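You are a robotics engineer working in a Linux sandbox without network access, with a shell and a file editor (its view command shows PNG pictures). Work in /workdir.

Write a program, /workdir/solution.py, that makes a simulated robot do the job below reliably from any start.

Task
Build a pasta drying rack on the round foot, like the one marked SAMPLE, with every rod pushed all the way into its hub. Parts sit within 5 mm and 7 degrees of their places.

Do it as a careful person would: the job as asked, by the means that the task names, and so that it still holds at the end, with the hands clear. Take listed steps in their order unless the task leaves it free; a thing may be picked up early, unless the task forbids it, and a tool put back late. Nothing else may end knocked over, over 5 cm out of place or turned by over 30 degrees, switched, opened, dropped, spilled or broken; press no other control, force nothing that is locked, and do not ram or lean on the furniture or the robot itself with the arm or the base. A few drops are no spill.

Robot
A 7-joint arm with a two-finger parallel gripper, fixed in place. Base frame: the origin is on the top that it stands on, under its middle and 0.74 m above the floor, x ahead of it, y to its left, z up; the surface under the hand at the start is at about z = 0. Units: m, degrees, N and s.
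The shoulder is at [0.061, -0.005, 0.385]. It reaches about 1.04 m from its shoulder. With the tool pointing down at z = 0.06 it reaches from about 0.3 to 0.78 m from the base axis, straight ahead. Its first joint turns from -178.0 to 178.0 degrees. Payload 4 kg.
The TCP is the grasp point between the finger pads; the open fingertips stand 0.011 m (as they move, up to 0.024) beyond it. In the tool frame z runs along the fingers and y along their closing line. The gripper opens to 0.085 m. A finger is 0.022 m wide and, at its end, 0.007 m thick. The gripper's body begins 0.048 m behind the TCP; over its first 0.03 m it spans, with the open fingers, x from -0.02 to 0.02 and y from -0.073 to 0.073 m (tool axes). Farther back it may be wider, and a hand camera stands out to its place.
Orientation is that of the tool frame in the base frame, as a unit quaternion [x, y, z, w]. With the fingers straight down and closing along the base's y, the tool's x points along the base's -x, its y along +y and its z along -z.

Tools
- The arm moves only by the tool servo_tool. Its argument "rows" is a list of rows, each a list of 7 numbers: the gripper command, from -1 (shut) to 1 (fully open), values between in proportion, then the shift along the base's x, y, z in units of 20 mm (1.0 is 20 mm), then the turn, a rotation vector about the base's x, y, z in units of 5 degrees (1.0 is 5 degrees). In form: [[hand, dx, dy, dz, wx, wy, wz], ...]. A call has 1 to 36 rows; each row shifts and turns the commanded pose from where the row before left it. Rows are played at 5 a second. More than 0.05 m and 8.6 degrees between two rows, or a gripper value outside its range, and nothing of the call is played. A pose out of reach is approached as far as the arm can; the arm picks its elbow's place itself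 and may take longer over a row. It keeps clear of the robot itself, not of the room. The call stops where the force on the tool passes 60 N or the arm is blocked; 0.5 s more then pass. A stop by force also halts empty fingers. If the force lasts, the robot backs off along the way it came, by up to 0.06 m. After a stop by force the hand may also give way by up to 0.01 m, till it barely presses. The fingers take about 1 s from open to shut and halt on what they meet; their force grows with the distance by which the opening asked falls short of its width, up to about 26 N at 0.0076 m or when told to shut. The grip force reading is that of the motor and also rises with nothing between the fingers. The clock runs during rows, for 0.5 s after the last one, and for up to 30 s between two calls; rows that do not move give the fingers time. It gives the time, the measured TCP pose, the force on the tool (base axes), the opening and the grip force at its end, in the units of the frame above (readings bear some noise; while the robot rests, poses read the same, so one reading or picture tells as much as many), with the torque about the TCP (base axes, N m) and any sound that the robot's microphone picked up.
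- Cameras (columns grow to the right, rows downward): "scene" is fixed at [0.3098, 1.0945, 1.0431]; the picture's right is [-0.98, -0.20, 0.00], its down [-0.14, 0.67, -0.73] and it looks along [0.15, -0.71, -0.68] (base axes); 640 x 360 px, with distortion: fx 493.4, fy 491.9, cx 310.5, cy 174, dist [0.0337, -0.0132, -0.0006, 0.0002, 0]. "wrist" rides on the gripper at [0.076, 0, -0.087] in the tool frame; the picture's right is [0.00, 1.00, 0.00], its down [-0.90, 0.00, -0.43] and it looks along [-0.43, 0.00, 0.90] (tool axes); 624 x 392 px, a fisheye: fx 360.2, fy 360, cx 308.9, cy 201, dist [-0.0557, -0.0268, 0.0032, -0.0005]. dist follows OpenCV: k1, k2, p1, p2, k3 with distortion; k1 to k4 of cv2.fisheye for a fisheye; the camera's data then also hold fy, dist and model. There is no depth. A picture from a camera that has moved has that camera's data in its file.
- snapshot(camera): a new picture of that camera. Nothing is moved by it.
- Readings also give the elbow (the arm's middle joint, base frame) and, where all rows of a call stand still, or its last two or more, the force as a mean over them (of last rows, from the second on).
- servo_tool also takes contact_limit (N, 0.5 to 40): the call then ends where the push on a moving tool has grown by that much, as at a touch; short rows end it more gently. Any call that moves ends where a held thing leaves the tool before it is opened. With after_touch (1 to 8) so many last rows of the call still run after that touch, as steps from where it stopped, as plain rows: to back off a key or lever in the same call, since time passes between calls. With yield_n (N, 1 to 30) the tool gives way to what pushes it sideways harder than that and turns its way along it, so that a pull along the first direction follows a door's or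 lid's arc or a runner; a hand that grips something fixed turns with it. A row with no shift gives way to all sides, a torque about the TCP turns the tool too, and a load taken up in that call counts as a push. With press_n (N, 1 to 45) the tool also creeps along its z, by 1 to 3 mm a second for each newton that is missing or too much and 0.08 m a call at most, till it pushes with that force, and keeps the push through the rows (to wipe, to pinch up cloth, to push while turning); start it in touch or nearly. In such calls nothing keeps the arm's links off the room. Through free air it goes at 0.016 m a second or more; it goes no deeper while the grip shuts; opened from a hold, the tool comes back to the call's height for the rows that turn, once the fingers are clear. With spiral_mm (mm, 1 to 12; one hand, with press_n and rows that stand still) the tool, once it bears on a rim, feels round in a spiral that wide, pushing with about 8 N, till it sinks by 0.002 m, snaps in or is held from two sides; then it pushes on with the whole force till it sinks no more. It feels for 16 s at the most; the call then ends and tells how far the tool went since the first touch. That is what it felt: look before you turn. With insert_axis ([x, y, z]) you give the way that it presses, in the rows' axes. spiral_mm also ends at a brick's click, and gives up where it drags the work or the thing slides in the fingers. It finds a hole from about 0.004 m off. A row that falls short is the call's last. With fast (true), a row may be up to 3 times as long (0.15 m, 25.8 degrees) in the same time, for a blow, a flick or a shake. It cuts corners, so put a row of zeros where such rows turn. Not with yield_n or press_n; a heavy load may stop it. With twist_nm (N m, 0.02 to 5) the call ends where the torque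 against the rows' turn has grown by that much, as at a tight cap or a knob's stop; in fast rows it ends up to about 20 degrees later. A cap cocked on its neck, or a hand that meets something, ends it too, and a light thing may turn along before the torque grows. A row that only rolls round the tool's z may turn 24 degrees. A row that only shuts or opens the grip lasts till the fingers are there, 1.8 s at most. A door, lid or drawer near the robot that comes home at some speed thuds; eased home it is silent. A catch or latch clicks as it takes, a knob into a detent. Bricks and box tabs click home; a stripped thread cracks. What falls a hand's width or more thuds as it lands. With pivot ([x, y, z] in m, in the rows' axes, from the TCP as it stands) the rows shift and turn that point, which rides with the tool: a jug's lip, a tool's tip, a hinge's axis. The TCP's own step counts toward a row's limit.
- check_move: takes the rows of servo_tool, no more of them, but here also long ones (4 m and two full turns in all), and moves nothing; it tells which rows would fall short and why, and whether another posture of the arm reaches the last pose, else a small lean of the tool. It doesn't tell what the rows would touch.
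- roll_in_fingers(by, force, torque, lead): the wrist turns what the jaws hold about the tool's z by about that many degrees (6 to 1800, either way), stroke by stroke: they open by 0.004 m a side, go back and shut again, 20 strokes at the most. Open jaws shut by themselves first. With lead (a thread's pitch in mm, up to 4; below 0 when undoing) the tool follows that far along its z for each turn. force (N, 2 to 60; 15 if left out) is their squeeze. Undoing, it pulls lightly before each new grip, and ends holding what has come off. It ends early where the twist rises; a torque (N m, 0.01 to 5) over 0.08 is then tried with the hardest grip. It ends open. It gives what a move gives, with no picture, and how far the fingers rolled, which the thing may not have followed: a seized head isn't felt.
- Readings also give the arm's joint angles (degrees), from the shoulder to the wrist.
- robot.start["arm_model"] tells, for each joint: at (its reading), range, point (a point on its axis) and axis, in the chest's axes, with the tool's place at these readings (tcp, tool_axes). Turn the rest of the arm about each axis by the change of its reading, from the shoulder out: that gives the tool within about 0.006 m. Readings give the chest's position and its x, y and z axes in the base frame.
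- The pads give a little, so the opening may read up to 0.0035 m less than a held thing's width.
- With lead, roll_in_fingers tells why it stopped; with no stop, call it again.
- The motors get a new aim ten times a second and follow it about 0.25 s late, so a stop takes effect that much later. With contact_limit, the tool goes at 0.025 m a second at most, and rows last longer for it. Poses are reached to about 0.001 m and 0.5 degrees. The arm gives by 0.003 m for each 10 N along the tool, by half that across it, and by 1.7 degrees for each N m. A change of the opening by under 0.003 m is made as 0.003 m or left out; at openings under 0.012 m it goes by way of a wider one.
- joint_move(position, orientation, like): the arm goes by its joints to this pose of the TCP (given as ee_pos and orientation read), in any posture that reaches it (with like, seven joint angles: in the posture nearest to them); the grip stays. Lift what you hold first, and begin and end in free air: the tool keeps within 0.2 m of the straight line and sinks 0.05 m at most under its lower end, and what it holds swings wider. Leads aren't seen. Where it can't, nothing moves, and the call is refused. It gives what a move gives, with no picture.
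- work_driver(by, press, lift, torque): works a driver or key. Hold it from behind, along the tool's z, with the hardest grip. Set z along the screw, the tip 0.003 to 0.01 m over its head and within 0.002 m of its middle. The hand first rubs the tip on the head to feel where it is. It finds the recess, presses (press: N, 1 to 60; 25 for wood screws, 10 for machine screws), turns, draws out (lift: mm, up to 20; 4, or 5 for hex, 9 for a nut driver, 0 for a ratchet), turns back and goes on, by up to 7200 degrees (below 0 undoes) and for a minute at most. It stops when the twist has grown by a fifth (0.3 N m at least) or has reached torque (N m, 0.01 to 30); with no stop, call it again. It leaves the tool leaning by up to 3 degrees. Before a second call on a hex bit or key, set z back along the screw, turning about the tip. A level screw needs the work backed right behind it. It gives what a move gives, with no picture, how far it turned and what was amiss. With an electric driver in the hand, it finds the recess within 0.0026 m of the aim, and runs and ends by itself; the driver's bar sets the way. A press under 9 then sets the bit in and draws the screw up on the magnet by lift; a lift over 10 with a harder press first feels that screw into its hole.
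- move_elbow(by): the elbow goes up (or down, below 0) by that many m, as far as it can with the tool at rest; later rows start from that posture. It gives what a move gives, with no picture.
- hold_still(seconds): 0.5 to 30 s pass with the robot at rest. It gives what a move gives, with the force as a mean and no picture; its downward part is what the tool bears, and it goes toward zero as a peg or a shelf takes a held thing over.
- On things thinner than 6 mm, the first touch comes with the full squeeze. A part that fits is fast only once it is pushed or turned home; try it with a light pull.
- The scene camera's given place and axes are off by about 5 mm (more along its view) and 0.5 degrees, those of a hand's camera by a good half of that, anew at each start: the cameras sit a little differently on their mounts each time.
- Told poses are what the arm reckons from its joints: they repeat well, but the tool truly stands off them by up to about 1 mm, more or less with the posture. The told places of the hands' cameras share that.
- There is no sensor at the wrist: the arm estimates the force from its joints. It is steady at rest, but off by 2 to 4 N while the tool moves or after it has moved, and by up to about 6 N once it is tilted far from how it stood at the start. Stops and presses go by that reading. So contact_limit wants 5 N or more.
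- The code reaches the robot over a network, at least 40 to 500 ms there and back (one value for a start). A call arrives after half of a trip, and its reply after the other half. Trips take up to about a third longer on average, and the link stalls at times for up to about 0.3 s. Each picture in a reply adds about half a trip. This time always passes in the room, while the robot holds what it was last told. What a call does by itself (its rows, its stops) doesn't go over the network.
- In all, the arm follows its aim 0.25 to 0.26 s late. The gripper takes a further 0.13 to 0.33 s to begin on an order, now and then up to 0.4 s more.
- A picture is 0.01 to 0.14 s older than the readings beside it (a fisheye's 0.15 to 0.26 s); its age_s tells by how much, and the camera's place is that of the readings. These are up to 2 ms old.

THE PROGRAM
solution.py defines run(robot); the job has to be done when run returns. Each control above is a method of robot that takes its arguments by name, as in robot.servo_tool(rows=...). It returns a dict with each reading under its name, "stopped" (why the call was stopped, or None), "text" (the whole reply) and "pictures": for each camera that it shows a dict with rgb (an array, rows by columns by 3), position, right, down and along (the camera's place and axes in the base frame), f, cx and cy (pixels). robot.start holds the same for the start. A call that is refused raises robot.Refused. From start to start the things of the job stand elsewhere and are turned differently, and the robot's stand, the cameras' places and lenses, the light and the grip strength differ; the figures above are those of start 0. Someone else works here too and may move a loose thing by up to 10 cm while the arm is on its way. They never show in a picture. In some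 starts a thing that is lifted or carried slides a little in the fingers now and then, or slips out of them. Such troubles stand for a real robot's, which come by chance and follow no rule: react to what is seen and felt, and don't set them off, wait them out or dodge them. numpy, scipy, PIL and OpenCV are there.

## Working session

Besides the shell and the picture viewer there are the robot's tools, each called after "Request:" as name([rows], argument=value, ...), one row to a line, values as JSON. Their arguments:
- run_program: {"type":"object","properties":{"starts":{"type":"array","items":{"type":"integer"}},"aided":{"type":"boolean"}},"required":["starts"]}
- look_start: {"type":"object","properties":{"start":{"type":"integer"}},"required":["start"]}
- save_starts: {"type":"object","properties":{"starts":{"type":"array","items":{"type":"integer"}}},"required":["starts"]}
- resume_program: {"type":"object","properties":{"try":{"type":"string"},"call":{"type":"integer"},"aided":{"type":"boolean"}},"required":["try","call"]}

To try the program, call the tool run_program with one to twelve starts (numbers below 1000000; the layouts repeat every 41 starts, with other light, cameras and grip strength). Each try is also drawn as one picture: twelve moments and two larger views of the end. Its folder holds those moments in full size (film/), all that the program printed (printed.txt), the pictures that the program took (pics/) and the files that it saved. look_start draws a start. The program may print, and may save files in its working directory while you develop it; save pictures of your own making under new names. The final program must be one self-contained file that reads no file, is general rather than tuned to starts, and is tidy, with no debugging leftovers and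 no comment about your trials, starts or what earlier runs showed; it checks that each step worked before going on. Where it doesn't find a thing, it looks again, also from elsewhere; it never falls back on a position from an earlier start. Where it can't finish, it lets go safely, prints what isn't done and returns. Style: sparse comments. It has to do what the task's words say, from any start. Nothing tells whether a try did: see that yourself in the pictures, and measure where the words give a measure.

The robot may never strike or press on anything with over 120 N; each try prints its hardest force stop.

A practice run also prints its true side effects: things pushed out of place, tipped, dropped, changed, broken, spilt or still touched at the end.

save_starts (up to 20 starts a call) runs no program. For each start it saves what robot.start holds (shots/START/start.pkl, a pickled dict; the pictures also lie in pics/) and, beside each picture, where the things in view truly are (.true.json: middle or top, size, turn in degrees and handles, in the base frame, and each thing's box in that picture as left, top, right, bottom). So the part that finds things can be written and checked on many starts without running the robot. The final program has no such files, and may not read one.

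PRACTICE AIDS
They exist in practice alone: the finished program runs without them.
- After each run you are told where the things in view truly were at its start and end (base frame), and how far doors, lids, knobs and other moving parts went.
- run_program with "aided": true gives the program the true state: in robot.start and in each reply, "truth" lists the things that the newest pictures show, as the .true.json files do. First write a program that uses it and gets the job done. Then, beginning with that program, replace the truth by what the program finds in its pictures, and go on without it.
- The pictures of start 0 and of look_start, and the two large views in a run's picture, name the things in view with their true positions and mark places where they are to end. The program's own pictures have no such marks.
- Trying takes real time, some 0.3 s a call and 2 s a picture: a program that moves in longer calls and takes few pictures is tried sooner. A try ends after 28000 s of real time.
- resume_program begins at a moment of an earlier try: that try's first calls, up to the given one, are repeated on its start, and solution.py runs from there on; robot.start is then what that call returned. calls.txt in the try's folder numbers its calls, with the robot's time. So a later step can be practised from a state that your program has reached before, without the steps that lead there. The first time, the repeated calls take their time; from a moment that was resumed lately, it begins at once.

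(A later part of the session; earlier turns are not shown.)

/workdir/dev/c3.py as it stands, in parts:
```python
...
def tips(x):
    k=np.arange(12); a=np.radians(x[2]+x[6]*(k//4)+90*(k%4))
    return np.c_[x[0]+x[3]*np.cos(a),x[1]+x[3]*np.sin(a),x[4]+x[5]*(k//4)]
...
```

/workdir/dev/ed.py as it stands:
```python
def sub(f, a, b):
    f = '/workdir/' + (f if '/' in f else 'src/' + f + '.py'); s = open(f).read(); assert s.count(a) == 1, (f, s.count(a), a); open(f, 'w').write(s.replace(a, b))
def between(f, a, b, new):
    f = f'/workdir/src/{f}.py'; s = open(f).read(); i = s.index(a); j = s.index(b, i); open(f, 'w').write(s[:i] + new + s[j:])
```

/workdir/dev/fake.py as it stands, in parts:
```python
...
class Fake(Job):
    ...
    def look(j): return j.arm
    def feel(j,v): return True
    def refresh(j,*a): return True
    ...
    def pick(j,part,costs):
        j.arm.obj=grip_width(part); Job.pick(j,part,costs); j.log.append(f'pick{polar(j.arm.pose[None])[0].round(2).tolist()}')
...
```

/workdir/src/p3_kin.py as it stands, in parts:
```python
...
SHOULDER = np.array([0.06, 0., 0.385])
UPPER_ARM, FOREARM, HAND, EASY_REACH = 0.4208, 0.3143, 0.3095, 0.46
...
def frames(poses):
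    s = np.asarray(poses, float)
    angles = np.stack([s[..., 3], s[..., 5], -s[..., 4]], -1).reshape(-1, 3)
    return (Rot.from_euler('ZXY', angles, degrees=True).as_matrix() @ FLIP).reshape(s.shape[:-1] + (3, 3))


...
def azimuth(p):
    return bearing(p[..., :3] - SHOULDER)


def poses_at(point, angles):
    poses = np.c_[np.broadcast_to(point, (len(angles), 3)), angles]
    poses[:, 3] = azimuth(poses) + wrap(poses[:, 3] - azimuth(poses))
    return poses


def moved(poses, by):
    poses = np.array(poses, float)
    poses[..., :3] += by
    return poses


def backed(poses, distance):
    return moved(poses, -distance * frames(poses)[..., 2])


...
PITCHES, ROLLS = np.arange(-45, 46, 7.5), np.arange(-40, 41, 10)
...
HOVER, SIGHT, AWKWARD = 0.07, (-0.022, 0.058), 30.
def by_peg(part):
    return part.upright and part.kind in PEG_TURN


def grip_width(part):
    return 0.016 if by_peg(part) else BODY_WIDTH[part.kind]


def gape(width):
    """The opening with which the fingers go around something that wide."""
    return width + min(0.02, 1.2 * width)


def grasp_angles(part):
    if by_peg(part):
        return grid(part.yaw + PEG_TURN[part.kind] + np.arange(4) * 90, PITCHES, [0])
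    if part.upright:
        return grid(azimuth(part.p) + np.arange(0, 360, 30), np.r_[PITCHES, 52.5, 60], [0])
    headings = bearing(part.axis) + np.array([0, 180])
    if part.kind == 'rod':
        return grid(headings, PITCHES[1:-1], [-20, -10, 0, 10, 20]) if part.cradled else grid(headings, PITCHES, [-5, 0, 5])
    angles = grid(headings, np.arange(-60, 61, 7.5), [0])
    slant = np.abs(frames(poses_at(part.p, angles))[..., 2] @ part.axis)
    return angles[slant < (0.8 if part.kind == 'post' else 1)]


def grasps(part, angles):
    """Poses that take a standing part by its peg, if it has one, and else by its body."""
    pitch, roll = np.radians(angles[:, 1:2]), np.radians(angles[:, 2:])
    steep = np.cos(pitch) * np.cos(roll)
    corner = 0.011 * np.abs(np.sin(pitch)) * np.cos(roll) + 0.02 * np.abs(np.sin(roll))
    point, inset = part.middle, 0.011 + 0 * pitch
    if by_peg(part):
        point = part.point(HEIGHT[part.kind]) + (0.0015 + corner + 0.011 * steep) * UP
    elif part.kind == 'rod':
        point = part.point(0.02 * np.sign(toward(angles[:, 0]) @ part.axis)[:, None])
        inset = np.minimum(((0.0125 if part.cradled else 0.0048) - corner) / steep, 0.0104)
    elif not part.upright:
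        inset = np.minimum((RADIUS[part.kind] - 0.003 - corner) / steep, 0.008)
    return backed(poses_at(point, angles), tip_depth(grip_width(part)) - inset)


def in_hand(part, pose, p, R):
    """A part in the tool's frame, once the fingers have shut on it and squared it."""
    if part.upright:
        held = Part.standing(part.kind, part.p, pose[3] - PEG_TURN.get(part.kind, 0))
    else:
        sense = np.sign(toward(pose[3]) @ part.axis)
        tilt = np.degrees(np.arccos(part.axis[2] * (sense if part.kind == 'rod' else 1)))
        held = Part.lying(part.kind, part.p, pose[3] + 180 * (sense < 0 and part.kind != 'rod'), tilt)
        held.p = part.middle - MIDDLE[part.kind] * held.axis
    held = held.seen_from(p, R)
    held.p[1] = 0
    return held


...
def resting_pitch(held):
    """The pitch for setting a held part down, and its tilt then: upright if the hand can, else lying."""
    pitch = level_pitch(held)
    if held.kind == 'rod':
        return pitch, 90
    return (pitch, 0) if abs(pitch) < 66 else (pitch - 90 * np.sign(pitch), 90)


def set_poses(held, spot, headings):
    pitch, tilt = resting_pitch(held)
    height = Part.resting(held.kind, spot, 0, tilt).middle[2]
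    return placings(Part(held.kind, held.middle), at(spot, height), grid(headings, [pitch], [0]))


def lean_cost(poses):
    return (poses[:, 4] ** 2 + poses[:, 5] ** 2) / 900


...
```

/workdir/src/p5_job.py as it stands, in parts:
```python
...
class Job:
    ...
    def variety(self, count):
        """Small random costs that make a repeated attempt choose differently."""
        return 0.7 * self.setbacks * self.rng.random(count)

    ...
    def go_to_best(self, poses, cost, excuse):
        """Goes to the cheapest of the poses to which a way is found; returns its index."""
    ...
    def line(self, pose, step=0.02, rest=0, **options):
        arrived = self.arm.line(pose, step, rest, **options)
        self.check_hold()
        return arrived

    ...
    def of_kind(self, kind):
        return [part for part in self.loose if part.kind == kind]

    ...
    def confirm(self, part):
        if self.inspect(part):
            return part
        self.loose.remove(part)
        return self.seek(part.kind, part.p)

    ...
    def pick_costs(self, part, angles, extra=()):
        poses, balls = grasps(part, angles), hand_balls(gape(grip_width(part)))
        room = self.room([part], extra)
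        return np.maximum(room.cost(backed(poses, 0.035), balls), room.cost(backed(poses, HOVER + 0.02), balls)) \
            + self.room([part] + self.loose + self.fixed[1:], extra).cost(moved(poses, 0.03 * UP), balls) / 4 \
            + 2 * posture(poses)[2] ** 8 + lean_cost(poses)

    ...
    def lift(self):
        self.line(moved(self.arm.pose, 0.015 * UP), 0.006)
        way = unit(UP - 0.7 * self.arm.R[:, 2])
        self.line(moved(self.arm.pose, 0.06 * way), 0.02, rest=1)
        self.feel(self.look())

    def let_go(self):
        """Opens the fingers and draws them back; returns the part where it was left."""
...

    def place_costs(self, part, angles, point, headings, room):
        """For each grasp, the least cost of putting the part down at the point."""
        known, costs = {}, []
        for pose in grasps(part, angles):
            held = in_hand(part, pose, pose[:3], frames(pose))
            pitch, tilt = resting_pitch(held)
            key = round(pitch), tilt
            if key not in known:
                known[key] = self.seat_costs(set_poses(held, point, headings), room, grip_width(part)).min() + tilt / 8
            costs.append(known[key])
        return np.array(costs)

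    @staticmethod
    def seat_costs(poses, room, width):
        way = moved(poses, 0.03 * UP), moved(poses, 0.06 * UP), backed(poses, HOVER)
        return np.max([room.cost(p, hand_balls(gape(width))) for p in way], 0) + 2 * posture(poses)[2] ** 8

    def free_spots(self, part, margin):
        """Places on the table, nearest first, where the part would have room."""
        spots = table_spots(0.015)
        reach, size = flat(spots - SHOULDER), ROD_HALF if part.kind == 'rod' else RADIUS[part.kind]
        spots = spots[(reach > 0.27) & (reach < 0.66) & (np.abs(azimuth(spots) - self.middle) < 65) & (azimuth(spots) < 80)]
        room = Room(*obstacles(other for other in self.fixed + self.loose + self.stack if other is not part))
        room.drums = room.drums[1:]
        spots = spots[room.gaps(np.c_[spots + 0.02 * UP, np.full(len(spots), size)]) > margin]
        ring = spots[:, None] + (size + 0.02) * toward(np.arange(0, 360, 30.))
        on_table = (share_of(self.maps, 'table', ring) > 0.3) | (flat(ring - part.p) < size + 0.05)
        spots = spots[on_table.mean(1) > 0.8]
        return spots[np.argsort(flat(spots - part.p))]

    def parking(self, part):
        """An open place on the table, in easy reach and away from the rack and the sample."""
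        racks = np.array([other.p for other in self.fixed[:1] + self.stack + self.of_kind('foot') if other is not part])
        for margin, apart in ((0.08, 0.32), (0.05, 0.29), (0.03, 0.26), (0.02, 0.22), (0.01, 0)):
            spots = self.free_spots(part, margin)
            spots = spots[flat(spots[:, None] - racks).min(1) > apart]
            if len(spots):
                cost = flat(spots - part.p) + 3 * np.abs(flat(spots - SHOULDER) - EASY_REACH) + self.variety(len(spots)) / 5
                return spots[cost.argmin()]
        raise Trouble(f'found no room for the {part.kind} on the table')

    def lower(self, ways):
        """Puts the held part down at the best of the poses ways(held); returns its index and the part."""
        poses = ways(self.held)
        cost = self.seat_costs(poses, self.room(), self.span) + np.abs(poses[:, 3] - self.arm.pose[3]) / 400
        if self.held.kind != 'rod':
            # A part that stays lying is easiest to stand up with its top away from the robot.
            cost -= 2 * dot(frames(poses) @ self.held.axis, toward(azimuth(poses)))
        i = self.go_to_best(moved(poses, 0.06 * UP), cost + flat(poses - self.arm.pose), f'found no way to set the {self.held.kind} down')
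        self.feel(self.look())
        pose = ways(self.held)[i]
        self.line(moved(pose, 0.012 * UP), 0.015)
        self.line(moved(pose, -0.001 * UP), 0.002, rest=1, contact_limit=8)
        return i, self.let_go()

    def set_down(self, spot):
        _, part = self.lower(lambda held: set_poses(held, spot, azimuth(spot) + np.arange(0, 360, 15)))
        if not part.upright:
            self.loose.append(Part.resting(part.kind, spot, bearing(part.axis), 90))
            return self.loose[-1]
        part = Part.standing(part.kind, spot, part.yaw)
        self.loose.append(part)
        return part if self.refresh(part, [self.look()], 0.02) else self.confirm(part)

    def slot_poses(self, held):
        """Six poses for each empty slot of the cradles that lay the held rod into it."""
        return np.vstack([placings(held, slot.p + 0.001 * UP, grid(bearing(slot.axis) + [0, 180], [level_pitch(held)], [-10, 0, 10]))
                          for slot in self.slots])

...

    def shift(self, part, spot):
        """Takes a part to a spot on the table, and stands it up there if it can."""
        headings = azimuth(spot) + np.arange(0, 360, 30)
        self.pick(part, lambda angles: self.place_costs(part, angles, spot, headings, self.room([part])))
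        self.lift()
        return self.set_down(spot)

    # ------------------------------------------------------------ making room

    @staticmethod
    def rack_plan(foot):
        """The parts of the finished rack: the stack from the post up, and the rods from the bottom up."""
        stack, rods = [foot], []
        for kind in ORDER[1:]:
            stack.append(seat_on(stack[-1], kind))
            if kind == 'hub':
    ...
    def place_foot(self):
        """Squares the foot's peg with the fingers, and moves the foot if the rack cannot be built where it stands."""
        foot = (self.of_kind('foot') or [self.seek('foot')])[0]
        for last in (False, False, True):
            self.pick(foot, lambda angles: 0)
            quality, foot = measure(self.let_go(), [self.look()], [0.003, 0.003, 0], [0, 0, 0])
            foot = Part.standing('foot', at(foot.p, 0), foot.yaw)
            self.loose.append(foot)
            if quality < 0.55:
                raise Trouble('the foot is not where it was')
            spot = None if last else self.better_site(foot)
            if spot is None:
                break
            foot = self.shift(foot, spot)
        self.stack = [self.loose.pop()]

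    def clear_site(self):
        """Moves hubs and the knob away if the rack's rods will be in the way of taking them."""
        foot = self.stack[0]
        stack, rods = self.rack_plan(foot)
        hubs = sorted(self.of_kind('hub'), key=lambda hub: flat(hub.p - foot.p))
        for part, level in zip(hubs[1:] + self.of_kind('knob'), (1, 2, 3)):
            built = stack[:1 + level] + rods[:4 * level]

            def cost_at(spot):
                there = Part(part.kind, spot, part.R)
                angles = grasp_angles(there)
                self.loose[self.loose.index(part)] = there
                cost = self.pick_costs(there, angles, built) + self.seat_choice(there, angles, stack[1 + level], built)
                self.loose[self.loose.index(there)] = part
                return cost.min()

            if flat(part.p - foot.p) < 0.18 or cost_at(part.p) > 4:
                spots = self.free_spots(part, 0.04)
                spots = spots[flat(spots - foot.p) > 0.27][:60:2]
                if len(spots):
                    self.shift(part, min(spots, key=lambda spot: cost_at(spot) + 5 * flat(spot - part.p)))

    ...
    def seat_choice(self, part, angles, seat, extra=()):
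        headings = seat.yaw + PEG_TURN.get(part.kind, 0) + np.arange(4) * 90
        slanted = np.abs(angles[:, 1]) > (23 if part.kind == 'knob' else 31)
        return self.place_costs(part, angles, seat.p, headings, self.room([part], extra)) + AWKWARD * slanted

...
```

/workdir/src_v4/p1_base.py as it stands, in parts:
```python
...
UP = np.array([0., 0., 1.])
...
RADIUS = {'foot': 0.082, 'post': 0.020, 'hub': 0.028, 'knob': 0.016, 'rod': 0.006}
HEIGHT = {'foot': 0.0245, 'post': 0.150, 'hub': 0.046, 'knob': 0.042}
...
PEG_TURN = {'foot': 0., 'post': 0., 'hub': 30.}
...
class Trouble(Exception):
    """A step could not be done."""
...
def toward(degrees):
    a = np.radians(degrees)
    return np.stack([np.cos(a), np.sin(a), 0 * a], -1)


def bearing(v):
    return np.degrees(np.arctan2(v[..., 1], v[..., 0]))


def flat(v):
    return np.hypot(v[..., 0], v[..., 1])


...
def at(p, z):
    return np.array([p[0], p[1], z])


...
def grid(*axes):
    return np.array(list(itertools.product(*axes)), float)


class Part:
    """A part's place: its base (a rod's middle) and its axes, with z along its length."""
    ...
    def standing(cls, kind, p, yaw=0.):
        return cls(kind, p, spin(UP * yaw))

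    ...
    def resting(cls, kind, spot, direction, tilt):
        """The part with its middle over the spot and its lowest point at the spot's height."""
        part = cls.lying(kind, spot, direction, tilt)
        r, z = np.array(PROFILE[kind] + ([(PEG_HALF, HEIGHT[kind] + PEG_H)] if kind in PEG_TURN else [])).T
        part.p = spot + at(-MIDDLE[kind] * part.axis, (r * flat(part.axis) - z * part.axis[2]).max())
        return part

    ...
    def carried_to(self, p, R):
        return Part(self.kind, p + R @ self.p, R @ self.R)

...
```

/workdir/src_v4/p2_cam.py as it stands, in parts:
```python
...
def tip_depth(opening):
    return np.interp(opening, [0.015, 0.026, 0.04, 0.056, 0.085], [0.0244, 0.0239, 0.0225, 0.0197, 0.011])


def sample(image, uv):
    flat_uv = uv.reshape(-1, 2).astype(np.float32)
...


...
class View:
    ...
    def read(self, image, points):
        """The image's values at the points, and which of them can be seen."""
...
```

```bash
cd /workdir && cat src/p2_cam.py src/p2b_find.py src/p2c_fit.py
```

```text
# ---------------------------------------------------------------- pictures

def tip_depth(opening):
    return np.interp(opening, [0.015, 0.026, 0.04, 0.056, 0.085], [0.0244, 0.0239, 0.0225, 0.0197, 0.011])


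def sample(image, uv):
    flat_uv = uv.reshape(-1, 2).astype(np.float32)
    maps = np.pad(flat_uv, ((0, 512 - len(flat_uv) % 512), (0, 0))).reshape(-1, 512, 2)
    out = cv2.remap(image, maps, None, cv2.INTER_LINEAR, borderMode=cv2.BORDER_REPLICATE)
    return out.reshape((-1,) + image.shape[2:])[:len(flat_uv)].reshape(uv.shape[:-1] + image.shape[2:])


def lens_frame(picture):
    return np.asarray(picture['position'], float), np.array([picture[k] for k in ('right', 'down', 'along')], float)


class View:
    """A picture of the wrist camera with the hand's pose at that moment."""

    def __init__(self, picture, p, R, opening, mount):
        self.lens, self.p, self.R, self.opening = picture, p, R, opening
        self.rgb = np.asarray(picture['rgb'], np.float32)
        self.smooth = cv2.GaussianBlur(self.rgb, (0, 0), 0.7)
        red, green, blue = np.log(self.smooth + 15).transpose(2, 0, 1)
        table = (2 * green - red - blue > 0.15) & (red < green + 0.02) & (self.smooth[..., 1] > 50)
        tint = red - green - (np.median((red - green)[table]) if table.mean() > 0.03 else -0.13)
        glare = (self.smooth[..., 0] - max(np.percentile(self.smooth[..., 0], 99.8), 215) + 24) / 14
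        self.wood = np.clip(np.maximum((tint - 0.09) / 0.07, glare), 0, 1)
        self.table = np.float32(table) * (1 - self.wood)
        self.walnut = self.wood * (self.smooth[..., 1] < 0.7 * np.median(self.smooth[..., 1][table | ~table.any()]))
        self.inland = cv2.distanceTransform(np.uint8(self.wood > 0.5), cv2.DIST_L2, 3)
        self.hidden = None
        self.remount(mount)

    def remount(self, mount):
        """Applies the camera's offset (m) and turn (degrees) from its told place."""
        eye, told = lens_frame(self.lens)
        self.eye = eye + mount[:3] @ told
        self.axes = spin(mount[3:]) @ told

    def pixels(self, points):
        q, c = (points - self.eye) @ self.axes.T, self.lens
        r = flat(q) + 1e-12
        t = np.minimum(np.arctan2(r, q[..., 2]), 1.3)
        s = t * np.polyval(np.r_[np.ravel(c['dist'])[3::-1], 1], t * t) / r
        return np.stack([c['f'] * q[..., 0] * s + c['cx'], c['fy'] * q[..., 1] * s + c['cy']], -1)

    def hide(self, bars):
        """Leaves out of the picture what these bars (end, end, radius) cover."""
        self.hidden = np.zeros(self.wood.shape, np.float32)
        for bar in bars:
            points = np.linspace(bar[:3], bar[3:6], 40)
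            for (u, v), distance in zip(self.pixels(points), np.linalg.norm(points - self.eye, axis=1)):
                cv2.circle(self.hidden, (int(u), int(v)), int(self.lens['f'] * (bar[6] + 0.003) / distance), 1., -1)

    def sees(self, points, uv):
        """Which points are in the picture and neither hidden nor behind the fingers."""
        size = np.array(self.rgb.shape[1::-1])
        seen = np.all((uv > 3) & (uv < size - 4), -1) & (flat(uv - size / 2) < 0.53 * size[0])
        if self.hidden is not None:
            seen &= sample(self.hidden, uv) < 0.5
        eye, ray = (self.eye - self.p) @ self.R, (points - self.eye) @ self.R
        half, tip = self.opening / 2, tip_depth(self.opening) + 0.002
        for x in (0.013, 0.004, -0.004, -0.013):
            t = (x - eye[0]) / np.minimum(ray[..., 0], -1e-6)
            y, z = np.abs(eye[1] + t * ray[..., 1]), eye[2] + t * ray[..., 2]
            outer = half + 0.011 + np.maximum(tip - 0.028 - z, 0) * 1.5
            inner = half - 0.002 - np.maximum(tip - 0.042 - z, 0) * 1.5
            seen &= ~((t < 1) & (z < tip) & (y > inner) & (y < outer))
        return seen

    def read(self, image, points):
        """The image's values at the points, and which of them can be seen."""
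        uv = self.pixels(points)
        return sample(image, uv), self.sees(points, uv)


# ---------------------------------------------------------------- finding things

def silhouette(kind):
    """Points (angle from the camera's side, radius, height) on the outline of a standing part."""
    if kind == 'sample':
        column = [(a, 0.028, z) for a in (-90, 90) for z in (0.18, 0.22, 0.26, 0.3)]
        shaft = [(a, SHAFT_R, z) for a in (-90, 90) for z in (0.1, 0.13, 0.15)]
        return np.r_[silhouette('foot'), column, shaft]
    r, h = RADIUS[kind], HEIGHT[kind]
    top = {'knob': 0.032, 'foot': 0.021}.get(kind, h)
    ring = [(a, r, 0. if abs(a) < 90 else top) for a in range(-165, 180, 30)]
    if kind == 'post':
        return np.array(ring + [(a, SHAFT_R, z) for a in (-90, 90) for z in (0.04, 0.06, 0.08, 0.1, 0.12)])
    return np.array(ring + [(a, r, top / 2) for a in (-90, 90)])


def likeness(kind, views, spots):
    """How well wood inside and table outside the outline fit a part standing at each spot."""
    angle, r, z = silhouette(kind).T
    total, weight, solid = np.zeros(len(spots)), np.full(len(spots), 0.1), np.ones(len(spots))
    for view in views:
        to_eye = view.eye - spots
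        distance = np.linalg.norm(to_eye, axis=1)
        out = toward(bearing(to_eye)[:, None] + angle)
        blur = out * (0.002 + 0.008 * distance[:, None, None])
        rim = spots[:, None] + out * r[:, None] + z[:, None] * UP
        core = spots[:, None] + np.linspace(0.01, z.max(), 8)[:, None] * UP
        wood, seen = view.read(view.wood, core)
        solid = np.minimum(solid, 1 - ((1 - wood) * seen).mean(1))
        share, means = to_eye[:, 2] / distance * seen.mean(1), []
        for points in (rim - 0.7 * blur, rim + blur):
            wood, seen = view.read(view.wood, points)
            means.append((wood * seen).sum(1) / np.maximum(seen.sum(1), 1))
            share = share * seen.mean(1)
        total += share * means[0] ** 3 * (1 - means[1])
        weight += share
    return total / weight * solid ** 3


def table_spots(step):
    spots = grid(np.arange(-0.5, 1.1, step), np.arange(-0.9, 1.0, step), [0])
    return spots[(flat(spots - SHOULDER) < 1.02) & (flat(spots - SHOULDER) > 0.1)]


def find_standing(kind, views, count=1, taken=(), around=None):
    """The best places (score, spot) for a kind of part, away from the taken (spot, radius)."""
    size = RADIUS.get(kind, 0.082)
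    step = 0.004 if size < 0.05 else 0.006
    spots = table_spots(step)
    if around is not None:
        spots = spots[flat(spots - around[0]) < around[1]]
    for spot, radius in taken:
        spots = spots[flat(spots - spot) > radius + size - 0.008]
    votes = np.zeros(len(spots))
    for view in views:
        inland, seen = view.read(view.inland, spots + 0.02 * UP)
        inland = inland * np.linalg.norm(spots - view.eye, axis=1) / view.lens['f'] / size
        votes += seen * np.where((inland > 0.3) & (inland < 2.2), 1, -0.9)
    spots, found = spots[votes > 0], []
    scores = likeness(kind, views, spots) if len(spots) else []
    while len(found) < count and len(spots):
        close = spots[np.argmax(scores)] + grid(*[np.linspace(-step, step, 9)] * 2, [0])
        fine = likeness(kind, views, close)
        found.append((fine.max(), close[fine > fine.max() - 0.01].mean(0)))
        keep = flat(spots - found[-1][1]) > 2 * size - 0.008
        spots, scores = spots[keep], scores[keep]
    return found


def share_of(views, name, points):
    """The mean of one of the views' masks at each point, over the views that show it."""
    values, seen = np.array([view.read(getattr(view, name), points) for view in views]).swapaxes(0, 1)
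    return (values * seen).sum(0) / np.maximum(seen.sum(0), 1)


def find_sample(views):
    """The best place (score, spot) for a foot that has dark hubs above it; it scores nothing if it has a rival."""
    column, found = np.linspace(0.18, 0.31, 12)[:, None] * UP, [(0, None)] * 2
    for score, spot in find_standing('sample', views, 4, around=(SHOULDER, 0.8)):
        walnut, wood = (share_of(views, name, spot + column).mean() for name in ('walnut', 'wood'))
        found.append((score * min(walnut / 0.12, 1) * np.clip(2 * wood - 0.6, 0, 1), spot))
    (rival, _), (score, spot) = sorted(found, key=lambda f: f[0])[-2:]
    return score * (rival < 0.7 * score), spot


def plan_view(views, z, origin, shape, step):
    """The brightness of the plane at height z as seen from above, and where it was seen."""
    points = np.dstack([*(np.mgrid[:shape[0], :shape[1]] * step + np.reshape(origin[:2], (2, 1, 1))), np.full(shape, z)])
    total, weight = np.zeros(shape), np.full(shape, 1e-9)
    for view in views:
        red, seen = view.read(view.smooth[..., 0] * (0.5 + 0.5 * view.wood), points)
        w = seen * ((view.eye[2] - z) / dot(points - view.eye, points - view.eye)) ** 3
        total += w * red
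        weight += w
    return np.float32(total / weight), weight > 1e-6


def best_matches(picture, pattern, size, step, count, apart):
    """Best places (score, row and column, angle) of a pattern(along, across) turned any way."""
    half = int(size / step)
    u = np.moveaxis(np.mgrid[-half:half + 1, -half:half + 1] * step, 0, -1)
    angles, scores = np.arange(0, 180, 3), []
    for a in angles:
        wanted, mask = pattern(u @ toward(a)[:2], u @ toward(a + 90)[:2])
        mask = np.float32(mask / mask.sum())
        wanted = np.float32(wanted - (wanted * mask).sum()) * mask
        match, mean, square = (cv2.filter2D(p, -1, k) for p, k in ((picture, wanted), (picture, mask), (picture ** 2, mask)))
        scores.append(match / np.sqrt((square - mean ** 2 + 200) * (wanted ** 2).sum() / mask.max()))
    turn, scores, found = np.argmax(scores, 0), np.max(scores, 0), []
    for _ in range(count):
        i = np.unravel_index(scores.argmax(), scores.shape)
        found.append((scores[i], np.array(i), angles[turn[i]]))
        cv2.circle(scores, (int(i[1]), int(i[0])), int(apart / step), -1., -1)
    return found


def cradle_pattern(along, across):
    rods = (np.abs(wrap(across - SLOT_GAP / 2, SLOT_GAP)) < 0.0065) & (np.abs(across) < 0.09) & (np.abs(along) < ROD_HALF)
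    rails = (np.abs(np.abs(along) - 0.05) < 0.008) & (np.abs(across) < 0.1)
    return np.maximum(rods, 0.6 * rails), (np.abs(along) < 0.095) & (np.abs(across) < 0.125)


def find_cradles(views):
    """The two best places (score, middle, direction of the rods) of full cradles."""
    origin, step = np.array([-0.35, -0.85, CRADLE_Z]), 0.003
    picture, _ = plan_view(views, CRADLE_Z, origin, (450, 570), step)
    found = best_matches(picture, cradle_pattern, 0.16, step, 2, 0.16)
    return [(score, origin + np.r_[i, 0] * step, angle) for score, i, angle in found]


def stray_wood(kind, views):
    """Middles of the patches of wood on the table that could be such a part, likeliest first."""
    step = 0.003
    points = np.dstack([*(np.mgrid[-120:360, -290:320] * step), np.full((480, 610), RADIUS[kind])])
    wood, table = (share_of(views, name, points) for name in ('wood', 'table'))
    labels, _ = ndimage.label(ndimage.binary_opening(wood > 0.8))
    area, found = 2 * RADIUS[kind] * HEIGHT.get(kind, 2 * ROD_HALF) / step ** 2, []
    for label, count in enumerate(np.bincount(labels.ravel())):
        if label and area / 8 < count < 4 * area:
            patch = labels == label
            around = table[ndimage.binary_dilation(patch, iterations=6) & ~patch].mean()
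            found.append((around * min(count / area, area / count) ** 0.5, at(points[patch].mean(0), 0)))
    return [spot for score, spot in sorted(found, key=lambda f: -f[0]) if score > 0.15]


# ---------------------------------------------------------------- measuring things

NEARBY = np.vstack([np.zeros(3), 0.006 * toward(np.arange(0, 360, 90)), 0.012 * toward(np.arange(0, 360, 45))])


def outline(kind, eye):
    """Points and tangents of the edges that a turned part shows to an eye, in its own frame."""
    r, z = np.array(PROFILE[kind]).T
    normal = unit(np.c_[np.diff(z), -np.diff(r)])
    level = normal[:, 0] * r[:-1] - normal[:, 1] * (eye[2] - z[:-1])
    points, tangents = [], []
    for j in range(1, len(r) - 1):
        out = toward(np.linspace(0, 360, int(24 + 900 * r[j]), endpoint=False))
        below, above = (normal[k, 0] * (out @ eye) > level[k] for k in (j - 1, j))
        keep = (below != above) | (below & (normal[j - 1] @ normal[j] < (0.8 if kind == 'rod' else 0.3)))
        points.append(out[keep] * r[j] + z[j] * UP)
        tangents.append(np.cross(UP, out[keep]))
        if abs(level[j]) < normal[j, 0] * flat(eye):
            t = np.linspace(0, 1, int((z[j + 1] - z[j]) / 0.003) + 3)[1:-1, None]
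            graze = np.degrees(np.arccos(level[j] / normal[j, 0] / flat(eye)))
            for out in toward(bearing(eye) + np.array([-graze, graze])):
                a, b = out * r[j] + z[j] * UP, out * r[j + 1] + z[j + 1] * UP
                points.append(a + t * (b - a))
                tangents.append(unit(b - a) + 0 * t)
    points, tangents = np.vstack(points), np.vstack(tangents)
    ray = points[:, None] + unit(eye - points)[:, None] * np.geomspace(0.003, 0.18, 40)[:, None]
    peg = PEG_H * (kind in PEG_TURN)
    solid = np.interp(ray[..., 2], z[1:] + np.arange(len(z) - 1) * 1e-9, r[1:], left=0)
    solid = np.maximum(solid, 0.011 * ((ray[..., 2] > z[-1]) & (ray[..., 2] < z[-1] + peg)))
    keep = np.all(flat(ray) > solid - 0.0004, 1)
    return points[keep], tangents[keep]


def peg_outline(kind, eye):
    base, t = HEIGHT[kind] * UP, np.linspace(-0.75, 0.75, 7)[:, None]
    points, tangents = [], []
    for out in toward(PEG_TURN[kind] + np.arange(4) * 90.):
        side = np.cross(UP, out)
        for z in (PEG_H, 0.)[:1 + int(out @ eye > 0.025)]:
            points.append(base + z * UP + PEG_HALF * (out + t * side))
            tangents.append(side + 0 * t)
        if max(out @ eye, side @ eye) > 0.025:
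            points.append(base + PEG_HALF * (out + side) + (1 + t[1::2]) * PEG_H / 2 * UP)
            tangents.append(UP + 0 * t[1::2])
    return np.vstack(points), np.vstack(tangents)


def contrast(view, points, tangents, offsets):
    """Colour change across edges at the given offsets (px), with their pixels and normals."""
    uv = view.pixels(points)
    along = unit(view.pixels(points + 1e-4 * tangents) - uv + 1e-12)
    normal = along[:, ::-1] * [1, -1]
    spots = uv[:, None] + offsets[:, None] * normal[:, None]
    step = sum(k * sample(view.smooth, spots + (k * 0.6 * normal + j * along)[:, None]) for k in (-1, 1) for j in (-1, 0, 1))
    return np.linalg.norm(step, axis=-1) / 3.6, uv, normal


def peg_turn(kind, views, p, R=np.eye(3)):
    """The turn about its own axis at which a part's peg fits the pictures best."""
    angles, scores = np.arange(0, 90, 2.), []
    for turned in R @ spin(angles[:, None] * UP):
        total = []
        for view in views:
            points, tangents = peg_outline(kind, (view.eye - p) @ turned)
            edge = contrast(view, p + points @ turned.T, tangents @ turned.T, np.array([-0.8, 0, 0.8]))[0]
            total.append(np.sqrt(edge.max(1)).mean())
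        scores.append(np.mean(total))
    return angles[np.argmax(scores)]


def fit(kind, views, place, spread, widths=(10, 6, 3, 2, 1.5, 1.5), peg=False, start=0., upto=np.inf):
    """Fits place(x) -> (position, rotation) to the part's edges; x has the given spread about 0.

    Returns x, and for the worst view the share of the edges that lie where they should.
    """
    spread = np.asarray(spread, float)
    x = start + 0 * spread
    for width in widths:
        offsets = np.arange(-width, width + 0.1, 0.5)
        found, (p, R) = [], place(x)
        for view in views:
            eye = (view.eye - p) @ R
            points, tangents = map(np.vstack, zip(*[part(kind, eye) for part in (outline, peg_outline)[:1 + peg]]))
            seen = view.sees(p + points @ R.T, view.pixels(p + points @ R.T)) & (points[:, 2] < upto)
            if seen.sum() < 12:
                return x, 0.
            edge, uv, normal = contrast(view, p + points[seen] @ R.T, tangents[seen] @ R.T, offsets)
            left, middle, right = edge[:, :-2], edge[:, 1:-1], edge[:, 2:]
            peak = offsets[1:-1] + 0.25 * (left - right) / np.minimum(left - 2 * middle + right, -1e-6)
            merit = np.sqrt(middle) * ((middle > left) & (middle >= right)) * np.exp(-(offsets[1:-1] / width) ** 2)
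            best = np.arange(len(uv)), merit.argmax(1)
            trust = np.clip((middle[best] - 2.5) / 6, 0, 1) * (merit[best] > 0)
            found.append((points[seen], uv + normal * np.clip(peak[best], -width, width)[:, None], normal, trust))

        def misses(x):
            p, R = place(x)
            return np.concatenate([dot(v.pixels(p + f[0] @ R.T) - f[1], f[2]) for v, f in zip(views, found)])

        miss, trust = misses(x), np.concatenate([f[3] for f in found])
        slope = np.array([misses(x + d) - miss for d in np.diag(spread * 0.01)]).T * 100
        change = np.zeros(len(x))
        for scale in np.maximum(np.array([0.7, 0.35, 0.2, 0.2]) * width, 0.5):
            weight = trust / (1 + ((miss + slope @ change) / scale) ** 2) ** 2 / scale ** 2 / 6
            change = -np.linalg.solve(slope.T * weight @ slope + np.eye(len(x)), slope.T * weight @ miss + x / spread)
        x = x + change * spread
    good = np.split((np.abs(misses(x)) < 1.2) & (trust > 0.2), np.cumsum([len(f[3]) for f in found])[:-1])
    return x, min(g.mean() for g in good)


def measure(part, views, shift, turn, axes=np.eye(3), pivot=None, starts=((0, 0, 0),), **options):
    """(quality, part) after fitting, with the spreads of shift and turn given in the axes."""
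    pivot = part.p if pivot is None else pivot

    def place(x):
        turned = spin(axes @ x[3:])
        return pivot + axes @ x[:3] + turned @ (part.p - pivot), turned @ part.R

    best = 0., part
    for start in starts:
        x, quality = fit(part.kind, views, place, np.r_[shift, turn] + 1e-7, start=np.pad(start, (0, 6 - len(start))), **options)
        if quality > best[0] + 0.05:
            best = quality, Part(part.kind, *place(x))
        if quality > 0.75:
            break
    return best


def end_shift(rod, views, way, reach=0.012):
    """By how much the rod must slide that way for its ends to fit the edges best."""
    shifts = np.arange(-reach, reach, 0.0002)
    total, count = 0 * shifts, 0 * shifts + 2
    for view in views:
        points, tangents = outline('rod', (view.eye - rod.p) @ rod.R)
        ends = (np.abs(tangents[:, 2]) < 0.9) & (points[:, 2] * (way @ rod.axis) > 0)
        points = (rod.p + shifts[:, None, None] * way + points[ends] @ rod.R.T).reshape(-1, 3)
        edge, uv, _ = contrast(view, points, np.tile(tangents[ends] @ rod.R.T, (len(shifts), 1)), np.zeros(1))
        seen = view.sees(points, uv).reshape(len(shifts), -1)
        total += (np.log(edge + 2).reshape(seen.shape) * seen).sum(1)
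        count += seen.sum(1)
    edges = total / count
    # An edge that lies well beyond another one is likely to belong to the background.
    earlier = np.maximum.accumulate(np.pad(edges, (22, 0), 'edge'))[:-22]
    return shifts[np.argmax(edges * (1 - 0.2 * np.abs(shifts) / reach) - earlier / 4 - np.abs(shifts))]


def fit_standing(kind, views, p):
    """(quality, part) for a part that stands upright near p."""
    quality, part = measure(Part(kind, p), views, [0.01, 0.01, 0], [0, 0, 0])
    if kind in PEG_TURN and quality > 0.4:
        part = Part.standing(kind, part.p, peg_turn(kind, views, part.p))
        part = measure(part, views, [0.003, 0.003, 0], [0, 0, 5], widths=(2.5, 2, 1.5, 1.5), peg=True)[1]
    return quality, part


def fallen_guesses(kind, view, spot, count=4):
    """The likeliest ways for a part to rest near the spot, going by the edges in one view."""
    spots = spot + grid(*[np.arange(-0.14, 0.14, 0.004)] * 2, [0])
    spots = spots[view.read(view.wood, spots + RADIUS[kind] * UP)[0] > 0.5]
    step = {'rod': 3, 'post': 5}.get(kind, 15)
    ways = [(turn, tilt) for tilt in RESTING_TILTS[kind] for turn in range(0, (180 if kind == 'rod' else 360) if tilt % 180 else 1, step)]
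    scores = np.zeros((len(ways), len(spots)))
    for score, way in zip(scores, ways if len(spots) else ()):
        part = Part.resting(kind, np.zeros(3), *way)
        edge, along = (a @ part.R.T for a in outline(kind, (view.eye - spot - part.p) @ part.R))
        edge, along = (a[np.linspace(0, len(a) - 1, 44).astype(int)] for a in (edge + part.p, along))
        across = 0.0025 * unit(np.cross(along, view.eye - spot - edge))
        ends = PROFILE[kind][0][1] + 0.003, PROFILE[kind][-1][1] - 0.003 + PEG_H * (kind in PEG_TURN)
        wood, seen = view.read(view.wood, spots[:, None] + part.point(np.linspace(*ends, 14)[:, None]))
        solid = (1 - ((1 - wood) * seen).mean(1)) ** 6 * (seen.mean(1) > 0.25)
        keep = solid > 0.3
        if keep.any():
            (a, seen_a), (b, seen_b) = (view.read(view.smooth, spots[keep, None] + edge + k * across) for k in (-1, 1))
            seen = seen_a & seen_b
            score[keep] = solid[keep] * (np.tanh(np.linalg.norm(a - b, axis=-1) / 45) * seen).sum(1) / (seen.sum(1) + 15)
    guesses, (turns, tilts) = [], np.array(ways).T
    while len(guesses) < count and scores.max(initial=0) > 0.15:
        i, j = np.unravel_index(scores.argmax(), scores.shape)
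        guesses.append(Part.resting(kind, spots[j], *ways[i]))
        alike = (tilts == tilts[i]) & (np.abs(wrap(turns - turns[i], 180 if kind == 'rod' else 360)) < 25)
        scores[np.ix_(alike, flat(spots - spots[j]) < 0.02)] = 0
    return guesses


def fit_fallen(kind, views, spot):
    """(quality, part) for a part that rests near the spot in any way, on the table or on other things."""
    found = [(0., None)]
    for view in views:
        for guess in fallen_guesses(kind, view, spot):
            ray, slopes = view.eye - guess.middle, (0, 10, -10) if kind in ('rod', 'post') else (0,)
            axes = Part.lying(kind, guess.p, guess.yaw - 90).R
            for rise, slope in grid([0, 0.012, 0.024], slopes):
                turned = spin(slope * axes[:, 0]) @ guess.R
                part = Part(kind, guess.middle + ray * rise / ray[2] - MIDDLE[kind] * turned[:, 2], turned)
                quality, part = measure(part, views, [0.008] * 3, [8, 8, 0], part.R, part.middle)
                if kind in PEG_TURN:
                    quality -= 0.2 * (1 - share_of(views, 'wood', part.point(HEIGHT[kind] + 0.008)[None])[0])
                core = part.middle + np.linspace(-0.07, 0.07, 15)[:, None] * part.axis * (kind == 'rod')
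                if part.middle[2] > RADIUS[kind] * (kind != 'foot') - 0.008 and share_of(views, 'wood', core).mean() > 0.4:
                    found.append((quality, part))
    return max(found, key=lambda f: f[0])


def hanging(home, out, swing=0.):
    """A rod in its hole. The farther it stands out of it, the more it droops."""
    mouth, turned = home.point(NOSE), spin(swing * UP) @ spin(-DROOP / (1 - 50 * out) * home.R[:, 0])
    return Part('rod', mouth + turned @ (home.point(-out) - mouth), turned @ home.R)


def fit_spoke(home, views):
    """(quality, rod) for the rod in a hole."""
    mouth, starts = home.point(NOSE), [(0, 0, 0, 0, swing) for swing in (0, 2.5, -2.5, 5, -5, 7.5, -7.5)]
    views = [view for view in views if view.read(view.wood, hanging(home, 0).point(np.array([[-0.07], [-0.09]])))[1].all()]
    found = [measure(hanging(home, out), views, [0.001, 0.0005, 0.004], [0.7, 4, 0], home.R, mouth, starts, upto=-0.03)
             for out in (0, 0.006, 0.011) if views]
    quality, rod = max(found, key=lambda f: f[0] - 8 * abs((f[1].p - home.p) @ home.axis), default=(0., home))
    swing = bearing(mouth - rod.point(-ROD_HALF)) - bearing(home.axis)
    rod = hanging(home, 0, swing)
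    return quality, hanging(home, end_shift(rod, views, -rod.axis - 0.4 * UP), swing)


def fit_mount(views, foot):
    """The camera's offset from its told place, from views of the foot in each of which the arm errs a little."""
    def place(x):
        for view, error in zip(views, x[8:].reshape(-1, 3)):
            view.remount(x[2:8] + np.pad(error, (0, 3)))
        return foot.p + [x[0], x[1], 0], foot.R

    spread = np.repeat([0.01, 0.003, 0.3, 0.0005], [2, 3, 3, 3 * len(views)])
    x, quality = fit('foot', views, place, spread, (14, 10, 6, 3, 2, 1.5, 1.5))
    place(x)
    return quality, x[2:8]
```

```bash
cd /workdir && cp -r src src_v5 && cat dev/ed.py && cat dev/L.py | head -40
```

```text
def sub(f, a, b):
    f = '/workdir/' + (f if '/' in f else 'src/' + f + '.py'); s = open(f).read(); assert s.count(a) == 1, (f, s.count(a), a); open(f, 'w').write(s.replace(a, b))
def between(f, a, b, new):
    f = f'/workdir/src/{f}.py'; s = open(f).read(); i = s.index(a); j = s.index(b, i); open(f, 'w').write(s[:i] + new + s[j:])
import glob,pickle,os,sys,time,json
for f in 'p1_base p2_cam p2b_find p2c_fit p3_kin p4_arm p5_job'.split(): exec(compile(open(f'/workdir/src/{f}.py').read(),f,'exec'))
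np.set_printoptions(precision=4,suppress=True,linewidth=200)
def load(f,mount=None):
    d=pickle.load(open(f,'rb')); v=View(d,d['p'],d['R'],d['w'],d.get('mount',np.zeros(6)) if mount is None else mount); v.d=d
    v.parts={g:[Part(*q[1:]) for q in d.get('parts',[]) if q[0]==g] for g in ('fixed','loose','stack','spokes')}
    v.held=d.get('held') and Part(*d['held']); return v
def run_dir(r,s=None): return sorted(glob.glob(f'/workdir/runs/{r:03d}_start{"*" if s is None else s}'))[0]
def lv(r,s,n): return load(f'{run_dir(r,s)}/v{n}.pkl')
DIRS=sorted(d for d in glob.glob('/workdir/runs/01[56]_start*') if os.path.exists(d+'/rod.pkl'))
def tile(ims,cols,out='/workdir/pics/a.png'):
    h=max(i.shape[0] for i in ims);w=max(i.shape[1] for i in ims)
    ims=[np.pad(i if i.ndim==3 else np.dstack([i]*3),((0,h-i.shape[0]),(0,w-i.shape[1]),(0,0))) for i in ims]
    while len(ims)%cols: ims.append(ims[0]*0)
    cv2.imwrite(out,np.vstack([np.hstack(ims[k:k+cols]) for k in range(0,len(ims),cols)]))
def zoom(v,P,half=80,s=4,gamma=1):
    u=v.pixels(np.asarray(P,float)) if len(P)==3 else P; x0,y0=int(u[0]-half),int(u[1]-half)
    M=np.array([[s,0,-x0*s+(s-1)/2],[0,s,-y0*s+(s-1)/2]],float)
    im=cv2.warpAffine((255*(v.rgb[:,:,::-1]/255)**gamma).astype(np.uint8),M,(int(2*half*s),int(2*half*s)),flags=cv2.INTER_CUBIC)
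    def dots(Q,col=(0,0,255),r=1):
        for q in v.pixels(Q)@M[:,:2].T+M[:,2]: cv2.circle(im,tuple((q*16).astype(int).tolist()),int(r*16),col,-1,cv2.LINE_AA,4)
    return im,dots
def overlay(v,parts,c=(312,196),half=196,s=1.3):
    im,dots=zoom(v,c,half,s)
    for q,col in zip(parts,itertools.cycle([(0,0,255),(255,0,0),(255,0,255)])):
        P=q.p+outline(q.kind,(v.eye-q.p)@q.R)[0]@q.R.T
        dots(P[v.sees(P,v.pixels(P))],col,1.2)
    return im
def fixpose(v,v0):
    e,A=lens_frame(v.lens); v.R=A.T@np.array([[0,1,0],[-.9026,0,-.4305],[-.4305,0,.9026]]); v.p=e-v.R@[.076,0,-.0855]; return v
```

```bash
cd /workdir && cat > /tmp/e1.py <<'EOF'
exec(open('/workdir/dev/ed.py').read())
between('p3_kin','def grasp_angles(part):','def in_hand(','''def grasp_angles(part):
    if by_peg(part):
        return grid(part.yaw + PEG_TURN[part.kind] + np.arange(4) * 90, PITCHES, [0])
    if flat(part.axis) < 0.12:
        return grid(azimuth(part.p) + np.arange(0, 360, 30), np.r_[PITCHES, 52.5, 60], [0])
    headings = bearing(part.axis) + np.array([0, 180])
    if part.kind == 'rod':
        return grid(headings, PITCHES[1:-1], [-20, -10, 0, 10, 20]) if part.cradled else grid(headings, PITCHES, [-5, 0, 5])
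    angles = grid(headings, np.arange(-60, 61, 7.5), ROLLS)
    slant = np.abs(frames(poses_at(part.p, angles))[..., 2] @ part.axis)
    return angles[(slant < (0.8 if part.kind == 'post' else 1)) & (corner_drop(part, angles)[:, 0] < RADIUS[part.kind] - 0.0035)]


def corner_drop(part, angles):
    """How far the lowest corner of the open fingers is below the middle between their tips."""
    pitch, roll = np.radians(np.abs(angles[:, 1:2])), np.radians(np.abs(angles[:, 2:]))
    return 0.011 * np.sin(pitch) * np.cos(roll) + (gape(grip_width(part)) / 2 + 0.007) * np.sin(roll)


def grasps(part, angles):
    """Poses that take a standing part by its peg, if it has one, and else by its body."""
    steep, corner = np.cos(np.radians(angles[:, 1:])).prod(1, keepdims=True), corner_drop(part, angles)
    point, inset = part.middle, 0.011 + 0 * steep
    if by_peg(part):
        point = part.point(HEIGHT[part.kind]) + (0.0015 + corner + 0.011 * steep) * UP
    elif part.kind == 'rod':
        point = part.point(0.02 * np.sign(toward(angles[:, 0]) @ part.axis)[:, None])
        inset = np.minimum(((0.0125 if part.cradled else 0.0048) - corner) / steep, 0.0104)
    elif not part.upright:
        inset = np.minimum((RADIUS[part.kind] - 0.002 - corner) / steep, 0.008)
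    return backed(poses_at(point, angles), tip_depth(grip_width(part)) - inset)


''')
sub('p3_kin','''def lean_cost(poses):''','''def table_poses(spots, held):
    return np.vstack([set_poses(spot, azimuth(spot) + np.arange(0, 360, 20), held) for spot in spots])


def lean_cost(poses):''')
sub('p3_kin','def set_poses(held, spot, headings):','def set_poses(spot, headings, held):')
between('p5_job','    def place_costs(','    @staticmethod\n    def seat_costs','''    def place_costs(self, part, angles, ways, extra=()):
        """For each grasp, the least cost of putting the part down at one of the poses ways(held)."""
        room, known, costs = self.room([part], extra), {}, []
        for pose in grasps(part, angles):
            held = in_hand(part, pose, pose[:3], frames(pose))
            pitch, tilt = resting_pitch(held)
            key = round(pitch), tilt
            if key not in known:
                known[key] = self.seat_costs(ways(held), room, grip_width(part)).min() + tilt / 8
            costs.append(known[key])
        return np.array(costs)

    def retake_cost(self, part):
        """How hard it will be to take a part from where it rests, with a grasp that can stand it up."""
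        angles = grasp_angles(part)
        if part.kind != 'rod':
            angles = angles[frames(poses_at(part.p, angles))[..., 2] @ part.axis < -0.45]
        return self.pick_costs(part, angles).min(initial=AWKWARD)

''')
sub('p5_job',"ROD_HALF if part.kind == 'rod' else RADIUS[part.kind]\n        spots","ROD_HALF if part.kind in ('rod', 'post') else RADIUS[part.kind]\n        spots")
between('p5_job','    def parking(','    def slot_poses','''    def parking(self, part):
        """A choice of open places on the table, in easy reach and away from the rack and the sample."""
        racks = np.array([other.p for other in self.fixed[:1] + self.stack + self.of_kind('foot') if other is not part])
        chosen = []
        for margin, apart in ((0.08, 0.32), (0.05, 0.29), (0.03, 0.26), (0.02, 0.22), (0.01, 0)):
            spots = self.free_spots(part, margin)
            for spot in sorted(spots, key=lambda spot: abs(flat(spot - SHOULDER) - EASY_REACH)):
                if flat(spot - racks).min() > apart and all(flat(spot - other) > 0.08 for other in chosen):
                    chosen.append(spot)
            if len(chosen) > 12 * (margin > 0.02):
                return chosen[:20]
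        raise Trouble(f'found no room for the {part.kind} on the table')

    def lower(self, ways):
        """Puts the held part down at the best of the poses ways(held); returns its index and the part."""
        poses = ways(self.held)
        cost = self.seat_costs(poses, self.room(), self.span) + np.abs(poses[:, 3] - self.arm.pose[3]) / 400
        for i in np.flatnonzero(np.isfinite(cost)):
            cost[i] += flat(poses[i] - self.arm.pose) + self.retake_cost(self.held.carried_to(poses[i, :3], frames(poses[i])))
        i = self.go_to_best(moved(poses, 0.06 * UP), cost + self.variety(len(cost)), f'found no way to set the {self.held.kind} down')
        self.feel(self.look())
        pose = ways(self.held)[i]
        self.line(moved(pose, 0.012 * UP), 0.015)
        self.line(moved(pose, -0.001 * UP), 0.002, rest=1, contact_limit=8)
        return i, self.let_go()

    def set_down(self, spots):
        _, part = self.lower(functools.partial(table_poses, spots))
        spot = at(part.middle, 0)
        if not part.upright:
            self.loose.append(Part.resting(part.kind, spot, bearing(part.axis), 90))
            return self.loose[-1]
        part = Part.standing(part.kind, spot, part.yaw)
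        self.loose.append(part)
        return part if self.refresh(part, [self.look()], 0.02) else self.confirm(part)

''')
between('p5_job','    def shift(','    # ------------------------------------------------------------ making room','''    def shift(self, part, spots):
        """Takes a part to one of the spots on the table, and stands it up there if it can."""
        self.pick(part, lambda angles: self.place_costs(part, angles, functools.partial(table_poses, spots)))
        self.lift()
        return self.set_down(spots)

''')
sub('p5_job','foot = self.shift(foot, spot)','foot = self.shift(foot, [spot])')
sub('p5_job','self.shift(part, min(spots, key=lambda spot: cost_at(spot) + 5 * flat(spot - part.p)))','self.shift(part, [min(spots, key=lambda spot: cost_at(spot) + 5 * flat(spot - part.p))])')
sub('p5_job','self.place_costs(part, angles, seat.p, headings, self.room([part], extra))','self.place_costs(part, angles, functools.partial(set_poses, seat.p, headings), extra)')
EOF
python /tmp/e1.py && time OMP_NUM_THREADS=1 python dev/fake.py 15 30 25 20
```

```text
052_start45 knob v137 s6 tilt90 az4 r0.29 dir-123 rack0.20 n12 picks 0 the knob is out of reach.
052_start59 knob v116 s9 tilt0 az48 r0.36 dir-48 rack0.12 n12 picks 0 the knob is out of reach.
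052_start75 knob v151 s14 tilt90 az44 r0.23 dir-133 rack0.18 n12 picks 0 the knob is out of reach.
051_start47 rod v82 s10 tilt90 az57 r0.45 dir-8 rack0.14 n7 picks 0 the rod is out of reach.
051_start54 rod v109 s14 tilt90 az-37 r0.56 dir-48 rack0.19 n11 picks 0 the rod is out of reach.
post 15 / 15 picks [0 3 8 4] setbacks [15] t 0.8
hub 30 / 30 picks [ 0  1 18 11] setbacks [30] t 2.5
knob 22 / 25 picks [ 0  2  6 14] setbacks [22] t 4.8
rod 18 / 20 picks [ 0  0 18] setbacks [18] t 0.7
real	1m55.957s
user	3m36.504s
sys	0m4.039s
```

```bash
cd /workdir && time OMP_NUM_THREADS=1 python dev/fake.py 30 120 50 50
```

```text
p3_kin:251: RuntimeWarning: invalid value encountered in arccos
multiprocessing.pool.RemoteTraceback: 
"""
Traceback (most recent call last):
  File "/workdir/dev/fake.py", line 53, in trial
    try: j.attempt(j.advance)
         ~~~~~~~~~^^^^^^^^^^^
  File "p5_job", line 855, in attempt
  File "p5_job", line 870, in advance
  File "p5_job", line 514, in add_part
  File "p5_job", line 401, in shift
  File "/workdir/dev/fake.py", line 28, in pick
    j.arm.obj=grip_width(part); Job.pick(j,part,costs); j.log.append(f'pick{polar(j.arm.pose[None])[0].round(2).tolist()}')
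                                ~~~~~~~~^^^^^^^^^^^^^^
  File "p5_job", line 270, in pick
  File "p5_job", line 401, in <lambda>
  File "p5_job", line 319, in place_costs
ValueError: cannot convert float NaN to integer
"""

The above exception was the direct cause of the following exception:

Traceback (most recent call last):
  File "/workdir/dev/fake.py", line 64, in <module>
    for r in Pool(2).imap(trial,A):
             ~~~~~~~~~~~~^^^^^^^^^
ValueError: cannot convert float NaN to integer

real	1m33.589s
user	2m58.177s
sys	0m3.267s
```

```bash
cd /workdir && cat dev/restore.py; grep -nE '^>|^Set' runs/052_start75/log.txt | tail -42 | head -24; grep -nE '^>|^Set' runs/052_start80/log.txt | grep -A14 -m1 slipped
```

```text
def restore(robot, f):
    import os
    robot.start['pictures'].update(robot.snapshot(camera='wrist')['pictures']); j = Job(robot); d = pickle.load(open(f, 'rb')); j.mount = d['mount']; _J[0] = j
    P = {g: [Part(*q[1:]) for q in d['parts'] if q[0] == g] for g in ('fixed', 'loose', 'stack', 'spokes')}
    j.fixed, j.loose, j.stack = P['fixed'], P['loose'], P['stack']
    j.spokes = dict(zip(d.get('keys', [(l, h) for l in (2, 3, 4) for h in (0, 2, 1, 3)]), P['spokes']))
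    for q, c in zip(j.loose, d.get('cradled', [q.kind == 'rod' for q in j.loose])): q.cradled = c
    j.held = d['held'] and Part(*d['held']); j.middle = d.get('middle', azimuth((j.stack or j.of_kind('foot'))[0].p))
    j.slots = [Part('rod', *s, cradled=True) for s in d.get('slots', [])]
    j.span = d.get('span', j.arm.width)
    for i in range(7):
        e = pickle.load(open(os.path.dirname(f) + f'/v{i}.pkl', 'rb')); j.maps.append(View(e, e['p'], e['R'], e['w'], j.mount))
    return j
396:> add_rod [4,3] t=981
417:> check_rack t=1037
432:> add_part knob t=1048
437:Setback: the knob slipped out of the fingers.
438:> recover t=1067
439:> on_rack knob[424.7 161.9  74.1]y-34.8 t=1070
440:> check_rack t=1070
455:> seek knob [0.4247 0.1619 0.0941] t=1082
456:> identify knob [0.4247 0.1619 0.0941] t=1082
459:> add_part knob t=1111
460:> shift knob[422.8 172.2  15.6]y176.0 [ 0.655 -0.03   0.   ] t=1111
461:Setback: the knob is out of reach.
462:> recover t=1111
463:> check_rack t=1114
478:> add_part knob t=1126
479:> shift knob[422.8 172.2  15.6]y176.0 [ 0.655 -0.03   0.   ] t=1126
480:Setback: the knob is out of reach.
481:> recover t=1126
482:> check_rack t=1131
497:> add_part knob t=1140
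498:> shift knob[422.8 172.2  15.6]y176.0 [ 0.67 -0.03  0.  ] t=1140
499:Setback: the knob is out of reach.
500:> recover t=1140
501:> check_rack t=1144
81:Setback: the post slipped out of the fingers.
82:> recover t=254
83:> on_rack post[500.8 340.9  15.2]y29.0 t=257
84:> check_rack t=257
88:> seek post [0.5008 0.3409 0.0952] t=267
89:> identify post [0.5008 0.3409 0.0952] t=267
92:> add_part post t=292
106:> straighten t=332
109:> add_part hub t=337
121:> straighten t=367
124:> add_rod [2,0] t=372
143:> add_rod [2,2] t=416
161:> add_rod [2,1] t=460
181:> add_rod [2,3] t=511
199:> check_rack t=555
```

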